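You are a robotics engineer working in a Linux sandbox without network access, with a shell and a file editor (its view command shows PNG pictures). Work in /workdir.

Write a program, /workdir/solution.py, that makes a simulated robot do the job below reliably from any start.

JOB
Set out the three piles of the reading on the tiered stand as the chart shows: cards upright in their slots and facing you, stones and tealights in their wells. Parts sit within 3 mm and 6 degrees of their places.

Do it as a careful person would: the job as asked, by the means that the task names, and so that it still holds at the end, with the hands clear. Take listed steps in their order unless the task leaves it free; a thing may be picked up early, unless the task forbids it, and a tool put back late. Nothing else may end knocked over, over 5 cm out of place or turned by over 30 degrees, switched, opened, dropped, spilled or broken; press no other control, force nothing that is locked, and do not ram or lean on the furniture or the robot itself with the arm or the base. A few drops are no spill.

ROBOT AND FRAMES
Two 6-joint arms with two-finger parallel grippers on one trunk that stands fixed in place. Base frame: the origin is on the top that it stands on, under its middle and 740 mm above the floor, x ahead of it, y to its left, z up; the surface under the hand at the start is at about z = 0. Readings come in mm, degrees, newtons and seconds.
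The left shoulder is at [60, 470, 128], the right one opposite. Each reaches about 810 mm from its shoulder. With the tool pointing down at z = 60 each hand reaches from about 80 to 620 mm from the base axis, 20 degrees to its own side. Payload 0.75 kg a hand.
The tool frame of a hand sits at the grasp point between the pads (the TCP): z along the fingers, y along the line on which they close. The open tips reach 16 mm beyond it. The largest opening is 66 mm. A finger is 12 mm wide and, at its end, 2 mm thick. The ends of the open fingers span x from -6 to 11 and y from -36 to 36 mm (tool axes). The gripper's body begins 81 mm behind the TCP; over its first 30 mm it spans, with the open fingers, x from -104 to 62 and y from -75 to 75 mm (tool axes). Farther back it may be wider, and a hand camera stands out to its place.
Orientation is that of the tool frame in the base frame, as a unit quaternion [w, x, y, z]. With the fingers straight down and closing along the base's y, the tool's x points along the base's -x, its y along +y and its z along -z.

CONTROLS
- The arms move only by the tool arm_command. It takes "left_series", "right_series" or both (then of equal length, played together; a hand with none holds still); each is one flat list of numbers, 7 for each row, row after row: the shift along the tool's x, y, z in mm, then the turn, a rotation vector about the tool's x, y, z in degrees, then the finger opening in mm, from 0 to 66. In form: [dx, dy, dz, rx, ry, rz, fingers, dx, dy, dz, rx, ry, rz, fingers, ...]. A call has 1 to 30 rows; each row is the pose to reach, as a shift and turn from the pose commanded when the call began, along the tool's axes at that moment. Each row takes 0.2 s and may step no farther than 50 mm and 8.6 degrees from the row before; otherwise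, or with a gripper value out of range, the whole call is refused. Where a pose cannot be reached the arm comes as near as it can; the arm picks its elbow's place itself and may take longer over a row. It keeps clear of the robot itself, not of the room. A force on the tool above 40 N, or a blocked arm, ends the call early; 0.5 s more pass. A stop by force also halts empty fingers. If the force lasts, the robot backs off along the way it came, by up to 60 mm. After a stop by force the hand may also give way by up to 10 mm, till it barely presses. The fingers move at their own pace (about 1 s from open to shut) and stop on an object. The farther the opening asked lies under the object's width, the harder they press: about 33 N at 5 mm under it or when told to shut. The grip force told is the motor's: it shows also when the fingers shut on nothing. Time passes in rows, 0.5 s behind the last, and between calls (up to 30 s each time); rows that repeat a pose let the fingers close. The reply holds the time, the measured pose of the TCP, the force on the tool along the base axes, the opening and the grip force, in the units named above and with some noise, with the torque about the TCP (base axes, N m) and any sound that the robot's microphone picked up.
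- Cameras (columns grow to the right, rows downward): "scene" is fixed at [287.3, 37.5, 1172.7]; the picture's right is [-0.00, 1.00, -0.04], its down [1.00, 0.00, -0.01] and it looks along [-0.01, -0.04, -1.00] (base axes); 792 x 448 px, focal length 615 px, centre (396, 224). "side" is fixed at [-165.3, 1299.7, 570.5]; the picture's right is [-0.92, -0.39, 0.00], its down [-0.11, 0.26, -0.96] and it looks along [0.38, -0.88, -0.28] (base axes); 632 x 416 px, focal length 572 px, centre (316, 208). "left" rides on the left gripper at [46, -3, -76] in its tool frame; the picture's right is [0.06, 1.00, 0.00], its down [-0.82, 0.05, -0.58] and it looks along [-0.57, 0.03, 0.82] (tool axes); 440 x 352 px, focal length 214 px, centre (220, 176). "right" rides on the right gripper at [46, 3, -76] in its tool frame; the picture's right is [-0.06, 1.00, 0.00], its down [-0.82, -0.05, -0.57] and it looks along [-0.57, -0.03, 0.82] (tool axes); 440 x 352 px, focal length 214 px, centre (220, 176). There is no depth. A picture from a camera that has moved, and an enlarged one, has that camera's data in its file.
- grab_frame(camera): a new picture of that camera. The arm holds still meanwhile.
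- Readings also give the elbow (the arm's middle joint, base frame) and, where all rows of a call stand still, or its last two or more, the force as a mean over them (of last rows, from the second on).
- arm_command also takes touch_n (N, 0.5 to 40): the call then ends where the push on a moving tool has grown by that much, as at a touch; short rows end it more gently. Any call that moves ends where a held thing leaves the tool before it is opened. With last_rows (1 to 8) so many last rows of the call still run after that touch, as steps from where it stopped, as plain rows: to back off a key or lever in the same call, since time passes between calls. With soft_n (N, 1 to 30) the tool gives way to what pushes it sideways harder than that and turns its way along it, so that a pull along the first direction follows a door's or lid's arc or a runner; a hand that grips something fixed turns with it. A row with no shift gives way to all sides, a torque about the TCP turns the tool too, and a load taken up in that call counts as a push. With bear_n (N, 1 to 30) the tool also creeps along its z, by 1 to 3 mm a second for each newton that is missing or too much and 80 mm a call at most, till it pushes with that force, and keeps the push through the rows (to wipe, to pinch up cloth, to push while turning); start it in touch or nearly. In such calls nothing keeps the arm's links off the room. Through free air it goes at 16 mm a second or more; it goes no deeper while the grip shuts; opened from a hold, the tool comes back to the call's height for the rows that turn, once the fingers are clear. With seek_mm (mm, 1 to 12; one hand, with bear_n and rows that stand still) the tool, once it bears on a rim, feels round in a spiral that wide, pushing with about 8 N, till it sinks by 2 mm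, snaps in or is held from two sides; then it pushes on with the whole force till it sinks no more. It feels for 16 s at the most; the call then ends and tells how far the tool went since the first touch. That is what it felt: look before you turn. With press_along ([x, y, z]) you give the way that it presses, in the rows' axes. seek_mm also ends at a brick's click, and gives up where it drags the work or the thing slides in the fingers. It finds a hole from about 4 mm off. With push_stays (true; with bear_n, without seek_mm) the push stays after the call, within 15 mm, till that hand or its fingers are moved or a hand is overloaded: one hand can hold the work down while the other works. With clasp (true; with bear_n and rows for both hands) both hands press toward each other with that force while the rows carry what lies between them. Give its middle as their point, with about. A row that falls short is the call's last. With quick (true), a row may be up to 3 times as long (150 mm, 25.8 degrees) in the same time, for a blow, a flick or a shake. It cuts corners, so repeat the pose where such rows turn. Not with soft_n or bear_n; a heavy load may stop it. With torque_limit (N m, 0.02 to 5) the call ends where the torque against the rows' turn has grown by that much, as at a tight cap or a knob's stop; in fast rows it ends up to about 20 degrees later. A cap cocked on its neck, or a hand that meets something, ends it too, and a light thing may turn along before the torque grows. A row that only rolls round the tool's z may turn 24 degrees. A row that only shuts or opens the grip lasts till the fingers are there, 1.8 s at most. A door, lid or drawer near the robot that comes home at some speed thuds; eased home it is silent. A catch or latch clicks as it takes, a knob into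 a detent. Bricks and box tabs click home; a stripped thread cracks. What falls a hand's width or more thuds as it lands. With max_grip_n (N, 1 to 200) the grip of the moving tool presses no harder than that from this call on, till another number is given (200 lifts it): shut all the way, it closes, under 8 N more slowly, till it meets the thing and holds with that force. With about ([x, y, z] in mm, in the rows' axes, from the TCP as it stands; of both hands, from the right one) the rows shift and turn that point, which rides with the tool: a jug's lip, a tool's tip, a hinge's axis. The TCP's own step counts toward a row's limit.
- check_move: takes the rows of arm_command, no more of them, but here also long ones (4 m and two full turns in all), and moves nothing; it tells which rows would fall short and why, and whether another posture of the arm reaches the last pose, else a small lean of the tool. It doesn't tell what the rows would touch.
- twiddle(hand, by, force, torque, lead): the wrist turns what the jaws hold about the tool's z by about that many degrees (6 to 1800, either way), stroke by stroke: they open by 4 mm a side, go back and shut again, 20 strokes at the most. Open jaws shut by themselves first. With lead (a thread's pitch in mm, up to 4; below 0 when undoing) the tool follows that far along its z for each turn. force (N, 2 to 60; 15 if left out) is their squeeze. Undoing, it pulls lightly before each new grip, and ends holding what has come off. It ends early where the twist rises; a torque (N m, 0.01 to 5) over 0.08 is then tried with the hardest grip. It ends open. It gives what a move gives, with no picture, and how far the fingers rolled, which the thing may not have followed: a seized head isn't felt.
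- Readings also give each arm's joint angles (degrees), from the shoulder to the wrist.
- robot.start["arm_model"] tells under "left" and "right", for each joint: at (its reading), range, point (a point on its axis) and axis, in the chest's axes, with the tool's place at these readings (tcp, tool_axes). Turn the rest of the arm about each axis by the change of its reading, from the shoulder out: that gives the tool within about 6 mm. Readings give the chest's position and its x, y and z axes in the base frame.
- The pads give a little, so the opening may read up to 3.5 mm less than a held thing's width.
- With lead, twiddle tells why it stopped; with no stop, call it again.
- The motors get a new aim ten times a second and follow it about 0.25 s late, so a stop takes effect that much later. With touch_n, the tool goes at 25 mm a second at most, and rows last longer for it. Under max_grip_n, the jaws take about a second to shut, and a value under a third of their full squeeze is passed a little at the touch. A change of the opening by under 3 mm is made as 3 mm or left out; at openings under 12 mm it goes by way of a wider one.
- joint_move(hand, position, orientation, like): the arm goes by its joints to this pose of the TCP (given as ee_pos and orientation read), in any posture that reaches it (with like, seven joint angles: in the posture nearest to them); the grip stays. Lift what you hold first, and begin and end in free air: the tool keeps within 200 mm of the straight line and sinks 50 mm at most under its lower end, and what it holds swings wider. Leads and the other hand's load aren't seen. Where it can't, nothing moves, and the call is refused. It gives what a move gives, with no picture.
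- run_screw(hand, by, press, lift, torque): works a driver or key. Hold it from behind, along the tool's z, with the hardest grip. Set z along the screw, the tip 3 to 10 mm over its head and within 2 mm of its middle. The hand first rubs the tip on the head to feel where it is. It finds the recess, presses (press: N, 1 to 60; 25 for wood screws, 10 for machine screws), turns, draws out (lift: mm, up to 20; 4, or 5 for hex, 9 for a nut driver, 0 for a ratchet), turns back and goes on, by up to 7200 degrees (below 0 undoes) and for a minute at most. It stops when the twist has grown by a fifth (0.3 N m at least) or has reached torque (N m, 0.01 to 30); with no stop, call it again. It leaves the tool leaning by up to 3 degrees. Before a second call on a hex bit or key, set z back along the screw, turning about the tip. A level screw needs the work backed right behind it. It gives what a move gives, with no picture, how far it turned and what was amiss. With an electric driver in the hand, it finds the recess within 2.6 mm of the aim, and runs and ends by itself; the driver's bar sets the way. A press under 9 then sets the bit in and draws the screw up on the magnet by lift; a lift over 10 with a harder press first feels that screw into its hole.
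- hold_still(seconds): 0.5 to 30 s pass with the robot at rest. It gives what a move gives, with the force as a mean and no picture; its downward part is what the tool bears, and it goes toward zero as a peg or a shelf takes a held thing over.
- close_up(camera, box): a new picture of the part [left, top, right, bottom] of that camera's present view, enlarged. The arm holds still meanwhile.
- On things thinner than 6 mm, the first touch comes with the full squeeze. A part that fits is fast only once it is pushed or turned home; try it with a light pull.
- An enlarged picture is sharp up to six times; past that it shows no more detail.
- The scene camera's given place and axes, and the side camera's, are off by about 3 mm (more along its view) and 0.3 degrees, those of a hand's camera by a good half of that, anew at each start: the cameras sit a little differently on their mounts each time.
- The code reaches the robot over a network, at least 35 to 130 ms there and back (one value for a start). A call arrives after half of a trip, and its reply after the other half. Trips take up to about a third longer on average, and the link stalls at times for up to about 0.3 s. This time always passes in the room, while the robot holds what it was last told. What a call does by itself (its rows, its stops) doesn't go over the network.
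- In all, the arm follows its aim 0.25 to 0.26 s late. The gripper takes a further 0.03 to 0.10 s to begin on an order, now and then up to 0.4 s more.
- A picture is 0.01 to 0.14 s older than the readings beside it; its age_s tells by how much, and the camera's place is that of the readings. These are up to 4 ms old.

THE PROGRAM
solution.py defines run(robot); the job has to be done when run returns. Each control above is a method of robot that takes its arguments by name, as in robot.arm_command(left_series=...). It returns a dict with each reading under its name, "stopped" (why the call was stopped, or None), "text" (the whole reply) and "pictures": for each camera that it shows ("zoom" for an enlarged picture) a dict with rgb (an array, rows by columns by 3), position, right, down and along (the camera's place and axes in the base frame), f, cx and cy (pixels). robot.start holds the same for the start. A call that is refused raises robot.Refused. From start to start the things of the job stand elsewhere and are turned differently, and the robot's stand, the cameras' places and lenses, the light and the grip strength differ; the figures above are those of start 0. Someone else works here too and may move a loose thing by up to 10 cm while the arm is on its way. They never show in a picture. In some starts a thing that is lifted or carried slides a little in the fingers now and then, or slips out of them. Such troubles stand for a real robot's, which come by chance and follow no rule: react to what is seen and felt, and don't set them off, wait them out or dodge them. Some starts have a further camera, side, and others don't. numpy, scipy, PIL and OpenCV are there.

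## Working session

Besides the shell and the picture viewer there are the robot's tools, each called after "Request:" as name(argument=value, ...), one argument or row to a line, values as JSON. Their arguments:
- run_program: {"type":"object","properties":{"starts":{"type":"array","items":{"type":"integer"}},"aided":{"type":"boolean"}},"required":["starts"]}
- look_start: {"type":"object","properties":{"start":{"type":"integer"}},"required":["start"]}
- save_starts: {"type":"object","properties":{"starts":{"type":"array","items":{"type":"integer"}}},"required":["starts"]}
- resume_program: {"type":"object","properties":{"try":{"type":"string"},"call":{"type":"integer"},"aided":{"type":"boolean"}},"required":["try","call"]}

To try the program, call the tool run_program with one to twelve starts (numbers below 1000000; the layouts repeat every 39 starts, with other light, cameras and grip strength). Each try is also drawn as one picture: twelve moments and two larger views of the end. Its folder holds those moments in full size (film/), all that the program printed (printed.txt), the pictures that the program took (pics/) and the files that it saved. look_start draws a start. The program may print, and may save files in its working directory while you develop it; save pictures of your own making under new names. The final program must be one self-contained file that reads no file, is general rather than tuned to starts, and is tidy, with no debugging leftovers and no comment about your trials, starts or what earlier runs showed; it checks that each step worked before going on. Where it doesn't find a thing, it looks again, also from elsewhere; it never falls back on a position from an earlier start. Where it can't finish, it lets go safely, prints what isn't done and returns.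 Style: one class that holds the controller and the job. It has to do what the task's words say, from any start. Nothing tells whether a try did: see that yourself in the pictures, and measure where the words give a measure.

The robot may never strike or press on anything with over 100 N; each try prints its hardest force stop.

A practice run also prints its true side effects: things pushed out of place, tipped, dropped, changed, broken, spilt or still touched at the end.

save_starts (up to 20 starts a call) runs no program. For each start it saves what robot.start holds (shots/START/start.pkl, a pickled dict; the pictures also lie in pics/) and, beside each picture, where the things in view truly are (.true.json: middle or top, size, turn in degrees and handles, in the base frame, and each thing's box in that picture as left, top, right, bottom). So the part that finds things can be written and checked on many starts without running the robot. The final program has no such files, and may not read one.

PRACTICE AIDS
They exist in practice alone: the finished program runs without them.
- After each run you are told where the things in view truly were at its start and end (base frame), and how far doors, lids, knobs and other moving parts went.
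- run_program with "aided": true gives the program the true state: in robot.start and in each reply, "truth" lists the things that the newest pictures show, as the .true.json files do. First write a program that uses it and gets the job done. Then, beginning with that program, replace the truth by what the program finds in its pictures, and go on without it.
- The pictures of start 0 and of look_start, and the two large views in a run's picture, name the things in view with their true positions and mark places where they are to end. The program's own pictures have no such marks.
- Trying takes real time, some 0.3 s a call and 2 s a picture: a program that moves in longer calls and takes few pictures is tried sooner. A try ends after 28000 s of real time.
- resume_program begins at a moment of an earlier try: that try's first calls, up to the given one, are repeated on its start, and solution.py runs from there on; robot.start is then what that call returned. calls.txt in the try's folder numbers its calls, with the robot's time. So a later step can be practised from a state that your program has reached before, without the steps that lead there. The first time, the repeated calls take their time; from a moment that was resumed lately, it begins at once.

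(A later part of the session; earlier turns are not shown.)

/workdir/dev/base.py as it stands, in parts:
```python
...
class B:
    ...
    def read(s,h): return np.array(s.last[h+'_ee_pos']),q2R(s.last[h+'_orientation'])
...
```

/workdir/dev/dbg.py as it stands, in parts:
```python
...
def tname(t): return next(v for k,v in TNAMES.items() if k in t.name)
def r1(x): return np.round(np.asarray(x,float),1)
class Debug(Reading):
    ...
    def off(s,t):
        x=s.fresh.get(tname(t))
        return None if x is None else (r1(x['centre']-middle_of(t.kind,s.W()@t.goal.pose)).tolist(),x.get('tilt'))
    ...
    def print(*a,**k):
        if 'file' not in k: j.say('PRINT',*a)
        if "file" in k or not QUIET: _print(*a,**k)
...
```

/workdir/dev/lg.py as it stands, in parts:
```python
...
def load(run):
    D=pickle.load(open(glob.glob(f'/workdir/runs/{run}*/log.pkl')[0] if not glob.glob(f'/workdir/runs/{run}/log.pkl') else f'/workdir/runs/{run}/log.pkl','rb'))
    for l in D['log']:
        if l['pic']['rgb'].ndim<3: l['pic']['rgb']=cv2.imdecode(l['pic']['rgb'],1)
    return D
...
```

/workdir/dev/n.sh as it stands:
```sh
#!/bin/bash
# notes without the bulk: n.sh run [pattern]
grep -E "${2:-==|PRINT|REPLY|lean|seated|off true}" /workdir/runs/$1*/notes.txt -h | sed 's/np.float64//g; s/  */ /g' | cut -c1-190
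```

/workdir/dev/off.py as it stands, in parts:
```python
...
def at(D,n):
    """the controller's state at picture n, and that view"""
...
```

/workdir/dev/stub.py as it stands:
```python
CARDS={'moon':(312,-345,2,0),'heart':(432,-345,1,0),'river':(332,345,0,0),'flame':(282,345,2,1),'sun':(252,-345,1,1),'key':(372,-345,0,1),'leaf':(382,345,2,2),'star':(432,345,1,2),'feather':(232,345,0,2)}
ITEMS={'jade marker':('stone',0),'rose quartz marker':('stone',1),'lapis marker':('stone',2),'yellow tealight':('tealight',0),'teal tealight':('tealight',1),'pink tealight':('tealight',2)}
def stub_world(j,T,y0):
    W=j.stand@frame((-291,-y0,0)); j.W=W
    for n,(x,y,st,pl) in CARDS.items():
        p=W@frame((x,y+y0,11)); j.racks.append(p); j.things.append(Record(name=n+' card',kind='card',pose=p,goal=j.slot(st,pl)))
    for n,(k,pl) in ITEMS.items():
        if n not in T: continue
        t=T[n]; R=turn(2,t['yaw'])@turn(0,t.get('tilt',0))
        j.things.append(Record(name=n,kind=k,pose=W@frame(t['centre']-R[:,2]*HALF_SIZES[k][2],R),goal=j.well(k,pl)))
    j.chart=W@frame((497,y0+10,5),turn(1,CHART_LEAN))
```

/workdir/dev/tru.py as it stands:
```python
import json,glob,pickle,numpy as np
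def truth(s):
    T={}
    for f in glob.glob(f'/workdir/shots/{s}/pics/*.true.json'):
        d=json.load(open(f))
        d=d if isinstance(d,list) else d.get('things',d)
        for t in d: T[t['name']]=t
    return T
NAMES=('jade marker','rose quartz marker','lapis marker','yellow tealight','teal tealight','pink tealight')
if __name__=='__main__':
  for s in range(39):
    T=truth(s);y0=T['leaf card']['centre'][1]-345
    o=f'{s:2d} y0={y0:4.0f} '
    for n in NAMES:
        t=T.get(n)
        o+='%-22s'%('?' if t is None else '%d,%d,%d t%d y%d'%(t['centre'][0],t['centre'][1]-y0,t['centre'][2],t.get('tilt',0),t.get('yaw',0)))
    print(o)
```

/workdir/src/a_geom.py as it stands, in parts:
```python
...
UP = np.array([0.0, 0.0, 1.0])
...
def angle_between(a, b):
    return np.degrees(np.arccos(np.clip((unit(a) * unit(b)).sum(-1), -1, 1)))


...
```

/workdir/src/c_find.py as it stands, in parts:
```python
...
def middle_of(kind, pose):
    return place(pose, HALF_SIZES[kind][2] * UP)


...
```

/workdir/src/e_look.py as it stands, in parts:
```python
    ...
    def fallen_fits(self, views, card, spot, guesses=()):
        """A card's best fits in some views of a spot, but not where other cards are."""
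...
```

Request:
run_program(
  starts=[13,20,31],
  aided=true,
)

```text
start 13: the program ran to its end; ended at 753 s after 353 calls; force stops 0; side effects: none; picture: runs/025_start13/film.png
truly, at the start (base frame, mm): moon card middle [312.0, -345.0, 82.0], turned -90.0 degrees; flame card middle [282.0, 345.0, 82.0], turned -90.0 degrees; leaf card middle [382.0, 345.0, 82.0], turned -90.0 degrees; heart card middle [432.0, -345.0, 82.0], turned -90.0 degrees; sun card middle [252.0, -345.0, 82.0], turned -90.0 degrees; star card middle [432.0, 345.0, 82.0], turned -90.0 degrees; river card middle [332.0, 345.0, 82.0], turned -90.0 degrees; key card middle [372.0, -345.0, 82.0], turned -90.0 degrees; feather card middle [232.0, 345.0, 82.0], turned -90.0 degrees; jade marker middle [495.0, -170.0, 14.0], turned 84.0 degrees; yellow tealight middle [389.0, 241.0, 17.0], turned 178.0 degrees; rose quartz marker middle [194.0, 225.0, 30.0], turned 19.0 degrees; teal tealight middle [337.0, -262.0, 17.0], turned 85.0 degrees; lapis marker middle [486.0, 149.0, 14.0], turned -91.0 degrees; pink tealight middle [454.0, -74.0, 17.0], turned -16.0 degrees; tiered stand middle [291.0, 0.0, 46.0], turned -90.0 degrees
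truly, at the end (base frame, mm): moon card middle [371.0, 119.0, 138.0], turned -90.0 degrees; flame card middle [371.0, 0.0, 138.0], turned -90.0 degrees; leaf card middle [371.0, -119.0, 138.0], turned -90.0 degrees; heart card middle [432.0, -345.0, 82.0], turned -90.0 degrees; sun card middle [252.0, -345.0, 82.0], turned -90.0 degrees; star card middle [432.0, 345.0, 82.0], turned -90.0 degrees; river card middle [327.0, 346.0, 82.0], turned -90.0 degrees; key card middle [372.0, -345.0, 82.0], turned -90.0 degrees; feather card middle [232.0, 345.0, 82.0], turned -90.0 degrees; jade marker middle [495.0, -170.0, 14.0], turned 84.0 degrees; yellow tealight middle [389.0, 241.0, 17.0], turned 178.0 degrees; rose quartz marker middle [194.0, 225.0, 30.0], turned 19.0 degrees; teal tealight middle [337.0, -262.0, 17.0], turned 85.0 degrees; lapis marker middle [486.0, 149.0, 14.0], turned -91.0 degrees; pink tealight middle [454.0, -74.0, 17.0], turned -16.0 degrees; sun cloth middle [439.0, 564.0, 25.0], its own corners [[325.0, 579.0, 54.0], [368.0, 530.0, 1.0], [599.0, 545.0, 15.0], [464.0, 706.0, 12.0]], 31% lying open
RESULT leaf card True
RESULT moon card True
RESULT flame card True
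calls 353 pics 96 t 753 real 913 cpu 173

start 20: the program ran to its end; ended at 901 s after 329 calls; force stops 0; side effects: none; picture: runs/025_start20/film.png
truly, at the start (base frame, mm): moon card middle [312.0, -345.0, 82.0], turned -90.0 degrees; flame card middle [282.0, 345.0, 82.0], turned -90.0 degrees; leaf card middle [382.0, 345.0, 82.0], turned -90.0 degrees; heart card middle [432.0, -345.0, 82.0], turned -90.0 degrees; sun card middle [252.0, -345.0, 82.0], turned -90.0 degrees; star card middle [432.0, 345.0, 82.0], turned -90.0 degrees; river card middle [332.0, 345.0, 82.0], turned -90.0 degrees; key card middle [372.0, -345.0, 82.0], turned -90.0 degrees; feather card middle [232.0, 345.0, 82.0], turned -90.0 degrees; jade marker middle [398.0, -443.0, 14.0], turned 13.0 degrees; yellow tealight middle [312.0, 224.0, 17.0], turned -30.0 degrees; rose quartz marker middle [385.0, 244.0, 30.0], turned 105.0 degrees; teal tealight middle [243.0, -237.0, 17.0], turned 90.0 degrees; lapis marker middle [473.0, 138.0, 21.0], turned -145.0 degrees; pink tealight middle [353.0, -249.0, 17.0], turned -93.0 degrees; sun cloth middle [439.0, 564.0, 25.0], its own corners [[325.0, 579.0, 54.0], [368.0, 530.0, 1.0], [599.0, 545.0, 15.0], [464.0, 706.0, 12.0]], 31% lying open
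truly, at the end (base frame, mm): moon card middle [312.0, -345.0, 82.0], turned -90.0 degrees; flame card middle [282.0, 345.0, 82.0], turned -90.0 degrees; leaf card middle [382.0, 345.0, 82.0], turned -90.0 degrees; heart card middle [329.0, 119.0, 113.0], turned -90.0 degrees; sun card middle [252.0, -345.0, 82.0], turned -90.0 degrees; star card middle [324.0, -118.0, 113.0], turned -90.0 degrees; river card middle [332.0, 345.0, 82.0], turned -90.0 degrees; key card middle [333.0, -81.0, 149.0], turned -90.0 degrees; feather card middle [232.0, 345.0, 82.0], turned -90.0 degrees; jade marker middle [398.0, -443.0, 14.0], turned 13.0 degrees; yellow tealight middle [312.0, 224.0, 17.0], turned -31.0 degrees; rose quartz marker middle [385.0, 244.0, 30.0], turned 105.0 degrees; teal tealight middle [243.0, -237.0, 17.0], turned 90.0 degrees; lapis marker middle [473.0, 138.0, 21.0], turned -145.0 degrees; pink tealight middle [353.0, -249.0, 17.0], turned -93.0 degrees; sun cloth middle [439.0, 564.0, 25.0], its own corners [[325.0, 579.0, 54.0], [368.0, 530.0, 1.0], [599.0, 545.0, 15.0], [464.0, 706.0, 12.0]], 31% lying open
RESULT star card True
RESULT heart card True
BUDGET
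calls 330 pics 108 t 901 real 1146 cpu 354

start 31: the program ran to its end; ended at 901 s after 301 calls; force stops 0; side effects: none; picture: runs/025_start31/film.png
truly, at the start (base frame, mm): moon card middle [312.0, -345.0, 82.0], turned -90.0 degrees; flame card middle [282.0, 345.0, 82.0], turned -90.0 degrees; leaf card middle [382.0, 345.0, 82.0], turned -90.0 degrees; heart card middle [432.0, -345.0, 82.0], turned -90.0 degrees; sun card middle [252.0, -345.0, 82.0], turned -90.0 degrees; star card middle [432.0, 345.0, 82.0], turned -90.0 degrees; river card middle [332.0, 345.0, 82.0], turned -90.0 degrees; key card middle [372.0, -345.0, 82.0], turned -90.0 degrees; feather card middle [232.0, 345.0, 82.0], turned -90.0 degrees; jade marker middle [445.0, -75.0, 30.0], turned -179.0 degrees; yellow tealight middle [323.0, 237.0, 17.0], turned 90.0 degrees; rose quartz marker middle [274.0, 242.0, 30.0], turned 11.0 degrees; teal tealight middle [426.0, -162.0, 17.0], turned -2.0 degrees; lapis marker middle [419.0, 247.0, 30.0], turned -95.0 degrees; pink tealight middle [333.0, -254.0, 17.0], turned 15.0 degrees; sun cloth middle [439.0, 564.0, 25.0], its own corners [[325.0, 579.0, 54.0], [368.0, 530.0, 1.0], [598.0, 545.0, 15.0], [463.0, 706.0, 12.0]], 31% lying open
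truly, at the end (base frame, mm): moon card middle [313.0, -345.0, 82.0], turned -90.0 degrees; flame card middle [282.0, 345.0, 82.0], turned -90.0 degrees; leaf card middle [382.0, 345.0, 82.0], turned -90.0 degrees; heart card middle [330.0, 120.0, 113.0], turned -91.0 degrees; sun card middle [259.0, -345.0, 82.0], turned -90.0 degrees; star card middle [94.0, 193.0, 5.0], turned 143.0 degrees; river card middle [332.0, 345.0, 82.0], turned -90.0 degrees; key card middle [373.0, -345.0, 82.0], turned -90.0 degrees; feather card middle [232.0, 345.0, 82.0], turned -90.0 degrees; jade marker middle [445.0, -75.0, 30.0], turned -179.0 degrees; yellow tealight middle [323.0, 237.0, 17.0], turned 90.0 degrees; rose quartz marker middle [274.0, 242.0, 30.0], turned 11.0 degrees; teal tealight middle [426.0, -162.0, 17.0], turned -2.0 degrees; lapis marker middle [398.0, 269.0, 30.0], turned -103.0 degrees; pink tealight middle [333.0, -254.0, 17.0], turned 15.0 degrees; sun cloth middle [439.0, 564.0, 25.0], its own corners [[325.0, 579.0, 54.0], [368.0, 530.0, 1.0], [598.0, 545.0, 15.0], [463.0, 706.0, 12.0]], 31% lying open
RESULT heart card True
RESULT star card False
BUDGET
calls 302 pics 103 t 901 real 1188 cpu 318
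```

```bash
cd /workdir; for s in 13 20 31; do echo "-- $s"; dev/n.sh 025_start$s "== (pick|DROP|hand|grip|RES|NO)|PRINT [^d]|REPLY|fit (fallen|lead|held)|now pad" | cut -c1-150 | sed 's/ card//; s/fit //; s/t=[0-9]* //' | awk 'NR<=42'; done
```

```text
-- 13
[77 p32] == DROPPED at [378.8 146.9 291.4]
[92 p37] lead leaf scene 235 0.82 err [ 1.5 -0.6 -0.8] tilt 78.2/102
[97 p40] fallen leaf left 731 0.82 err [1.6 1.1 0.1] tilt 101.5/102
[97 p40] == pickup leaf left 0.2 slant 0 pad [-35.5 129. ] z [0.41, 0.67, -0.62] at [371.7 241.5 61.1] tilt 102
[103 p43] fallen leaf left 730 0.82 err [ 1.6 0.9 -0.1] tilt 101.6/102
[103 p43] == pickup leaf left 0.2 slant 0 pad [-35.5 129. ] z [0.41, 0.67, -0.62] at [371.7 241.3 60.9] tilt 102
[111 p44] held leaf scene 295 0.74 err [-1.2 -1.5 1.7] tilt 113.5/111
[111 p44] == grip changed by [ 0. 3.1 0.3 0.2 0. -0. ]
[111 p44] == hand_over from left pad [-39.8 127.9]
[117 p44] now pad [ 35.6 129.4]
[120 p45] held leaf scene 286 0.72 err [-0. -3.3 -3.8] tilt 60.0/58
[120 p45] == grip changed by [ 0. -9.3 3. -0.2 0. 0. ]
[143 p49] == RESULT leaf True
[155 p51] == DROPPED at [350.8 64.4 276.3]
[195 p60] lead moon scene 351 0.83 err [ 1. -0.7 -0.2] tilt 69.9/69
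[201 p63] fallen moon left 943 0.74 err [-0. -0.3 1.1] tilt 69.5/69
[201 p63] == pickup moon left 3.9 slant 0 pad [-35.5 129. ] z [-0.65, -0.68, -0.35] at [327.1 90.2 69.1] tilt 70
[209 p66] fallen moon left 939 0.74 err [0.3 0.1 1.1] tilt 69.7/69
[209 p66] == pickup moon left 4.0 slant 0 pad [-35.5 129. ] z [-0.65, -0.68, -0.35] at [327.4 90.5 69.1] tilt 70
[217 p67] held moon scene 280 0.67 err [-0.3 -1.4 5.6] tilt 90.5/87
[217 p67] == grip changed by [-0. -0.7 -3. 0.2 0. -0. ]
[243 p71] == RESULT moon True
[255 p73] == DROPPED at [381.8 7.6 247.3]
[270 p78] lead flame scene 312 0.78 err [ 1.4 -2.1 -2.9] tilt 12.0/12
[275 p81] fallen flame left 913 0.74 err [0.9 0.4 1.8] tilt 11.7/12
[275 p81] == pickup flame right 0.1 slant 0 pad [ 35.5 129. ] z [-0.07, 0.54, -0.84] at [341. 6.8 121.8] tilt 12
[281 p84] fallen flame right 847 0.7 err [-0.2 0.1 0.8] tilt 12.0/12
[281 p84] == pickup flame right 0.1 slant 0 pad [ 35.5 129. ] z [-0.07, 0.54, -0.84] at [339.9 6.5 120.8] tilt 12
[288 p85] held flame scene 229 0.56 err [-1.1 0.2 3.4] tilt 65.6/59
[288 p85] == grip changed by [-0. -7. -3.1 -0.1 -0. -0. ]
[288 p85] PRINT there is no way to set the top of pile 2 down as it is held
[288 p85] PRINT there is no way to set the top of pile 2 down as it is held
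[288 p85] PRINT there is no way to set the top of pile 2 down as it is held
[351 p95] == RESULT flame True
-- 20
[79 p31] == DROPPED at [451.7 330.9 192.8]
[138 p39] == RESULT star True
[150 p41] == DROPPED at [ 440.9 -206.4 346.7]
[165 p46] lead heart scene 253 0.81 err [-1.2 2.7 7.2] tilt 54.3/54
[171 p49] fallen heart right 809 0.86 err [ 1. -0. -0.7] tilt 125.9/54
[171 p49] == pickup heart right 5.9 slant 27 pad [-38.2 10.3] z [0.21, -0.42, -0.88] at [ 432.9 -206.5 49.3] tilt 126
[178 p52] fallen heart right 830 0.89 err [ 1.2 0.2 -0.6] tilt 125.9/54
[178 p52] == pickup heart right 5.9 slant 27 pad [-38.2 10.3] z [0.21, -0.42, -0.88] at [ 433.1 -206.3 49.4] tilt 126
[185 p53] held heart scene 253 0.77 err [-4.2 2.7 8.2] tilt 74.5/71
[185 p53] == grip changed by [ 0. 79.5 127.9 -179. 0. 0. ]
[185 p53] PRINT there is no way to set the middle of pile 1 down as it is held
[185 p53] PRINT there is no way to set the middle of pile 1 down as it is held
[185 p53] PRINT there is no way to set the middle of pile 1 down as it is held
[185 p53] PRINT there is no way to set the middle of pile 1 down as it is held
[185 p53] PRINT there is no way to set the middle of pile 1 down as it is held
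[185 p53] PRINT there is no way to set the middle of pile 1 down as it is held
[185 p53] PRINT there is no way to set the middle of pile 1 down as it is held
[185 p53] PRINT there is no way to set the middle of pile 1 down as it is held
[241 p63] == RESULT heart True
[252 p65] == DROPPED at [293.9 -96.3 385.2]
[266 p70] lead key scene 63 0.2 err [-185.4 -405.2 -149.8] tilt 134.0/21
[268 p71] lead key right 69 0.47 err [ -21.1 11.7 -101.1] tilt 129.1/21
[270 p72] lead key right 39 0.2 err [-13.9 39.6 -74.3] tilt 140.9/21
[272 p73] lead key scene 70 0.2 err [-223.2 -249.8 52.1] tilt 17.6/21
[273 p74] lead key scene 62 0.2 err [120. 309.2 193.5] tilt 120.0/21
[274 p75] lead key scene 46 0.15 err [-285.8 -82.4 276.2] tilt 138.7/21
[275 p76] lead key scene 44 0.3 err [283.3 256.4 -95. ] tilt 117.8/21
[276 p77] lead key scene 54 0.17 err [-198.3 -430.4 36.1] tilt 141.0/21
[277 p78] lead key scene 55 0.18 err [292.9 332. 84.3] tilt 80.5/21
[278 p79] lead key scene 68 0.2 err [-526.3 111.6 166.2] tilt 173.1/21
[279 p80] lead key scene 39 0.16 err [ 235.7 -102.8 15.5] tilt 52.8/21
[281 p81] lead key right 62 0.29 err [-43.7 170.9 -63.3] tilt 21.3/21
[283 p82] lead key right 67 0.34 err [-15.9 -70.5 -62.5] tilt 147.3/21
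[285 p83] lead key right 93 0.37 err [-20.6 12.1 -61.2] tilt 68.1/21
[287 p84] lead key scene 30 0.1 err [-458.3 -448.4 -118.5] tilt 126.0/21
[288 p85] lead key scene 3 0.01 err [ 275.8 577.4 -112.7] tilt 98.0/21
[289 p86] lead key scene 1 0.0 err [ 283.8 556.6 -123.9] tilt 138.4/21
[290 p87] lead key scene 8 0.89 err [-35.4 501.9 8.7] tilt 110.0/21
[291 p88] lead key scene 111 0.36 err [-225.5 -300.3 190.4] tilt 36.3/21
[292 p89] lead key scene 43 0.29 err [ 7.6 -404. 105.5] tilt 141.3/21
[293 p90] lead key scene 53 0.17 err [-217.6 -353.5 135.6] tilt 75.2/21
[294 p91] lead key scene 46 0.15 err [-245.7 478.1 -3.2] tilt 150.2/21
-- 31
[81 p35] == DROPPED at [407.2 7.9 286.5]
[96 p40] lead heart scene 253 0.83 err [ 1.5 -1.1 -1. ] tilt 61.6/62
[101 p43] fallen heart right 670 0.73 err [ 1.2 -0.5 0.3] tilt 61.7/62
[101 p43] == pickup heart right 9.2 slant 40 pad [-39.5 9. ] z [-0.09, 0.7, -0.71] at [432.7 -40.9 61.3] tilt 62
[107 p46] fallen heart right 670 0.73 err [ 1.2 -0.4 0.3] tilt 61.7/62
[107 p46] == pickup heart right 9.2 slant 40 pad [-39.5 9. ] z [-0.09, 0.7, -0.71] at [432.7 -40.7 61.3] tilt 62
[115 p47] held heart scene 250 0.75 err [ 0.2 0.1 -1. ] tilt 74.2/75
[115 p47] == grip changed by [ 0. 1.1 -0.3 10.2 0. -0. ]
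[115 p47] == hand_over from right pad [-42.1 8.3]
[121 p47] now pad [-35.3 129.9]
[124 p48] held heart scene 262 0.79 err [-0.1 -1. 0.9] tilt 81.9/78
[124 p48] == grip changed by [ 0. 1.2 3. -0.2 0. 0. ]
[147 p52] == RESULT heart True
[159 p54] == DROPPED at [430.6 146.9 260.2]
[174 p59] lead star scene 233 0.62 err [ 1.3 -2.5 -2.6] tilt 50.6/50
[179 p62] fallen star left 686 0.62 err [ 1. -0.9 1.4] tilt 50.1/50
[179 p62] == pickup star left 1.4 slant 14 pad [36.9 51.2] z [-0.36, -0.84, -0.41] at [486.8 237.9 56.4] tilt 50
[186 p65] fallen star left 667 0.6 err [ 1.3 -1.3 0.6] tilt 50.6/50
[186 p65] == pickup star left 1.4 slant 14 pad [36.9 51.2] z [-0.36, -0.84, -0.41] at [487. 237.5 55.6] tilt 51
[194 p66] held star scene 207 0.55 err [ 0.8 -2.9 -3.1] tilt 73.1/73
[196 p67] held star scene 210 0.56 err [ 1.5 -3.1 -3.5] tilt 82.8/83
[196 p67] == grip changed by [ 0. -1.9 2.6 -0.1 0. 0. ]
[196 p67] == hand_over from left pad [39.9 47. ]
[202 p67] now pad [-20.3 128.3]
[205 p68] held star scene 185 0.49 err [-0.4 -1.2 0.9] tilt 66.5/63
[207 p69] held star scene 205 0.53 err [-1.6 0.2 7.9] tilt 69.9/69
[209 p70] held star scene 201 0.54 err [ 0.9 -1.6 -2.6] tilt 72.6/73
[212 p70] PRINT the middle of pile 3 is not to be seen in the hand
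[218 p73] fallen star left 195 0.21 err [ 92.2 69.3 376. ] tilt 53.0/82
[220 p74] lead star scene 268 0.69 err [ 1.1 -0.7 7. ] tilt 81.3/82
[225 p77] fallen star left 719 0.62 err [1.1 1.2 1. ] tilt 82.2/82
[225 p77] == pickup star left 36.6 slant 40 pad [39.5 9. ] z [-0.61, 0.08, -0.79] at [145.2 119. 19. ] tilt 82
[231 p80] fallen star left 719 0.62 err [1.5 0.8 1. ] tilt 82.6/82
[231 p80] == pickup star left 36.6 slant 40 pad [39.5 9. ] z [-0.61, 0.08, -0.79] at [145.6 118.6 19. ] tilt 83
[238 p80] PRINT the fingers have missed the middle of pile 3
[244 p83] fallen star left 750 0.64 err [0.4 0.5 0.5] tilt 82.2/82
[244 p83] == pickup star left 13.2 slant 40 pad [39.5 50.3] z [-0.16, -0.71, -0.69] at [134.5 112.3 17.5] tilt 82
[250 p86] fallen star left 761 0.65 err [0.5 0.9 0.6] tilt 81.8/82
[250 p86] == pickup star left 13.9 slant 40 pad [39.5 50.3] z [-0.16, -0.71, -0.68] at [134.6 112.7 17.6] tilt 82
[257 p87] held star scene 204 0.54 err [ 1.1 -1.8 -2.5] tilt 98.4/98
[259 p88] held star scene 201 0.53 err [ 0.8 -2.5 -3.1] tilt 85.8/86
[261 p89] held star scene 209 0.55 err [ 0.5 -1.9 -0.7] tilt 91.7/91
```

```bash
cd /workdir; python3 dev/lg.py 025_start20 "70,71,72,81,82,83" 3
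```

```text
(no output)
```

View /workdir/view/m.png

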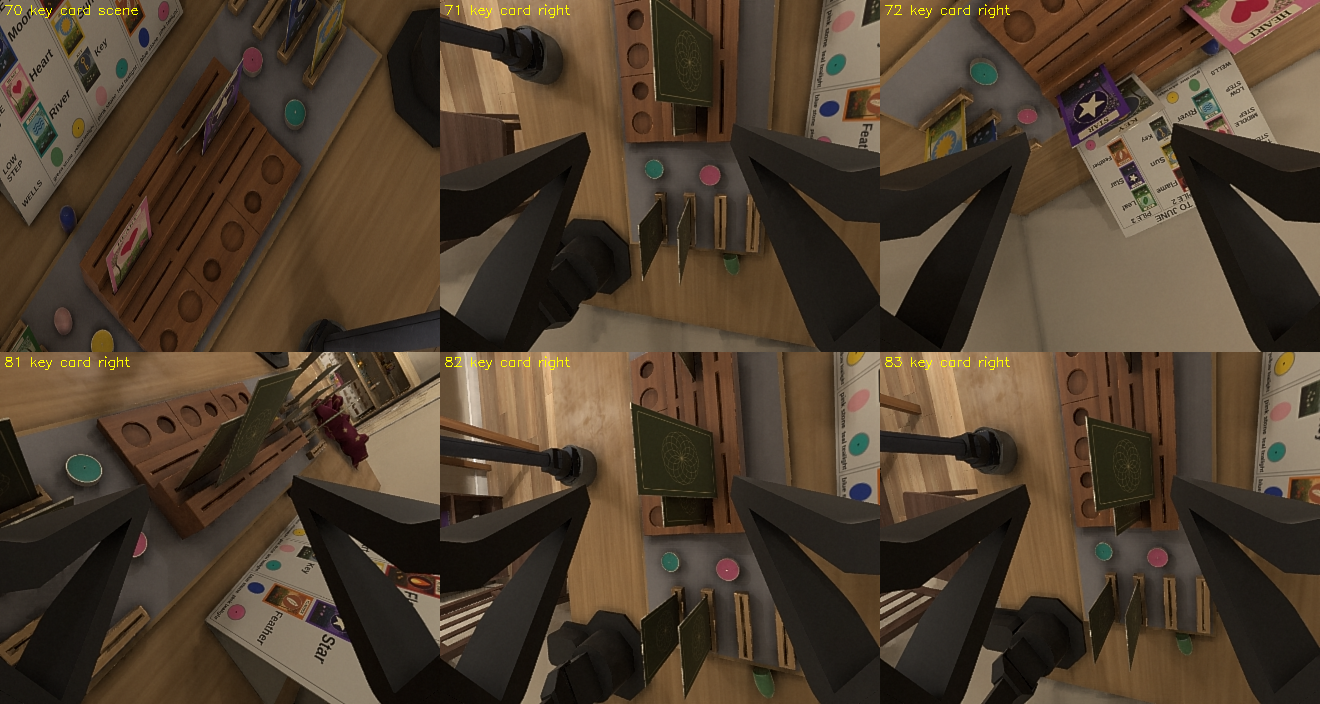

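```bash
cd /workdir; cat > dev/t38.py <<'E'
exec(open('/workdir/dev/off.py').read())
D=load('025_start20')
for n in (71,72,81,82,83):
    j,v=at(D,n); card=next(c for c in j.things if tname(c)=='key card'); T=np.array([333,-81,149.])
    for z in (110,160):
        f=j.fallen_fits([v],card,np.r_[294,-96,z])[0]; print(n,z,f.count,round(f.share,2),r1(middle_of('card',f.pose)-T),round(angle_between(f.pose[:3,2],UP)))
E
python3 dev/t38.py
```

```text
71 110 76 0.46 [ -18.4   28.5 -100.4] 111
71 160 208 0.71 [5.6 2.3 0.2] 159
72 110 92 0.57 [ 36.9 145.  113.4] 70
72 160 79 0.41 [ 18.5 134.6 123.7] 64
81 110 61 0.25 [ -6.2  53.1 -22.7] 30
81 160 149 0.5 [ 5.6  3.1 -0.1] 158
82 110 238 0.8 [5.8 2.5 0.5] 159
82 160 232 0.78 [5.8 2.6 0.4] 159
83 110 235 0.78 [5.6 3.4 0.7] 159
83 160 235 0.78 [5.6 3.4 0.7] 159
```

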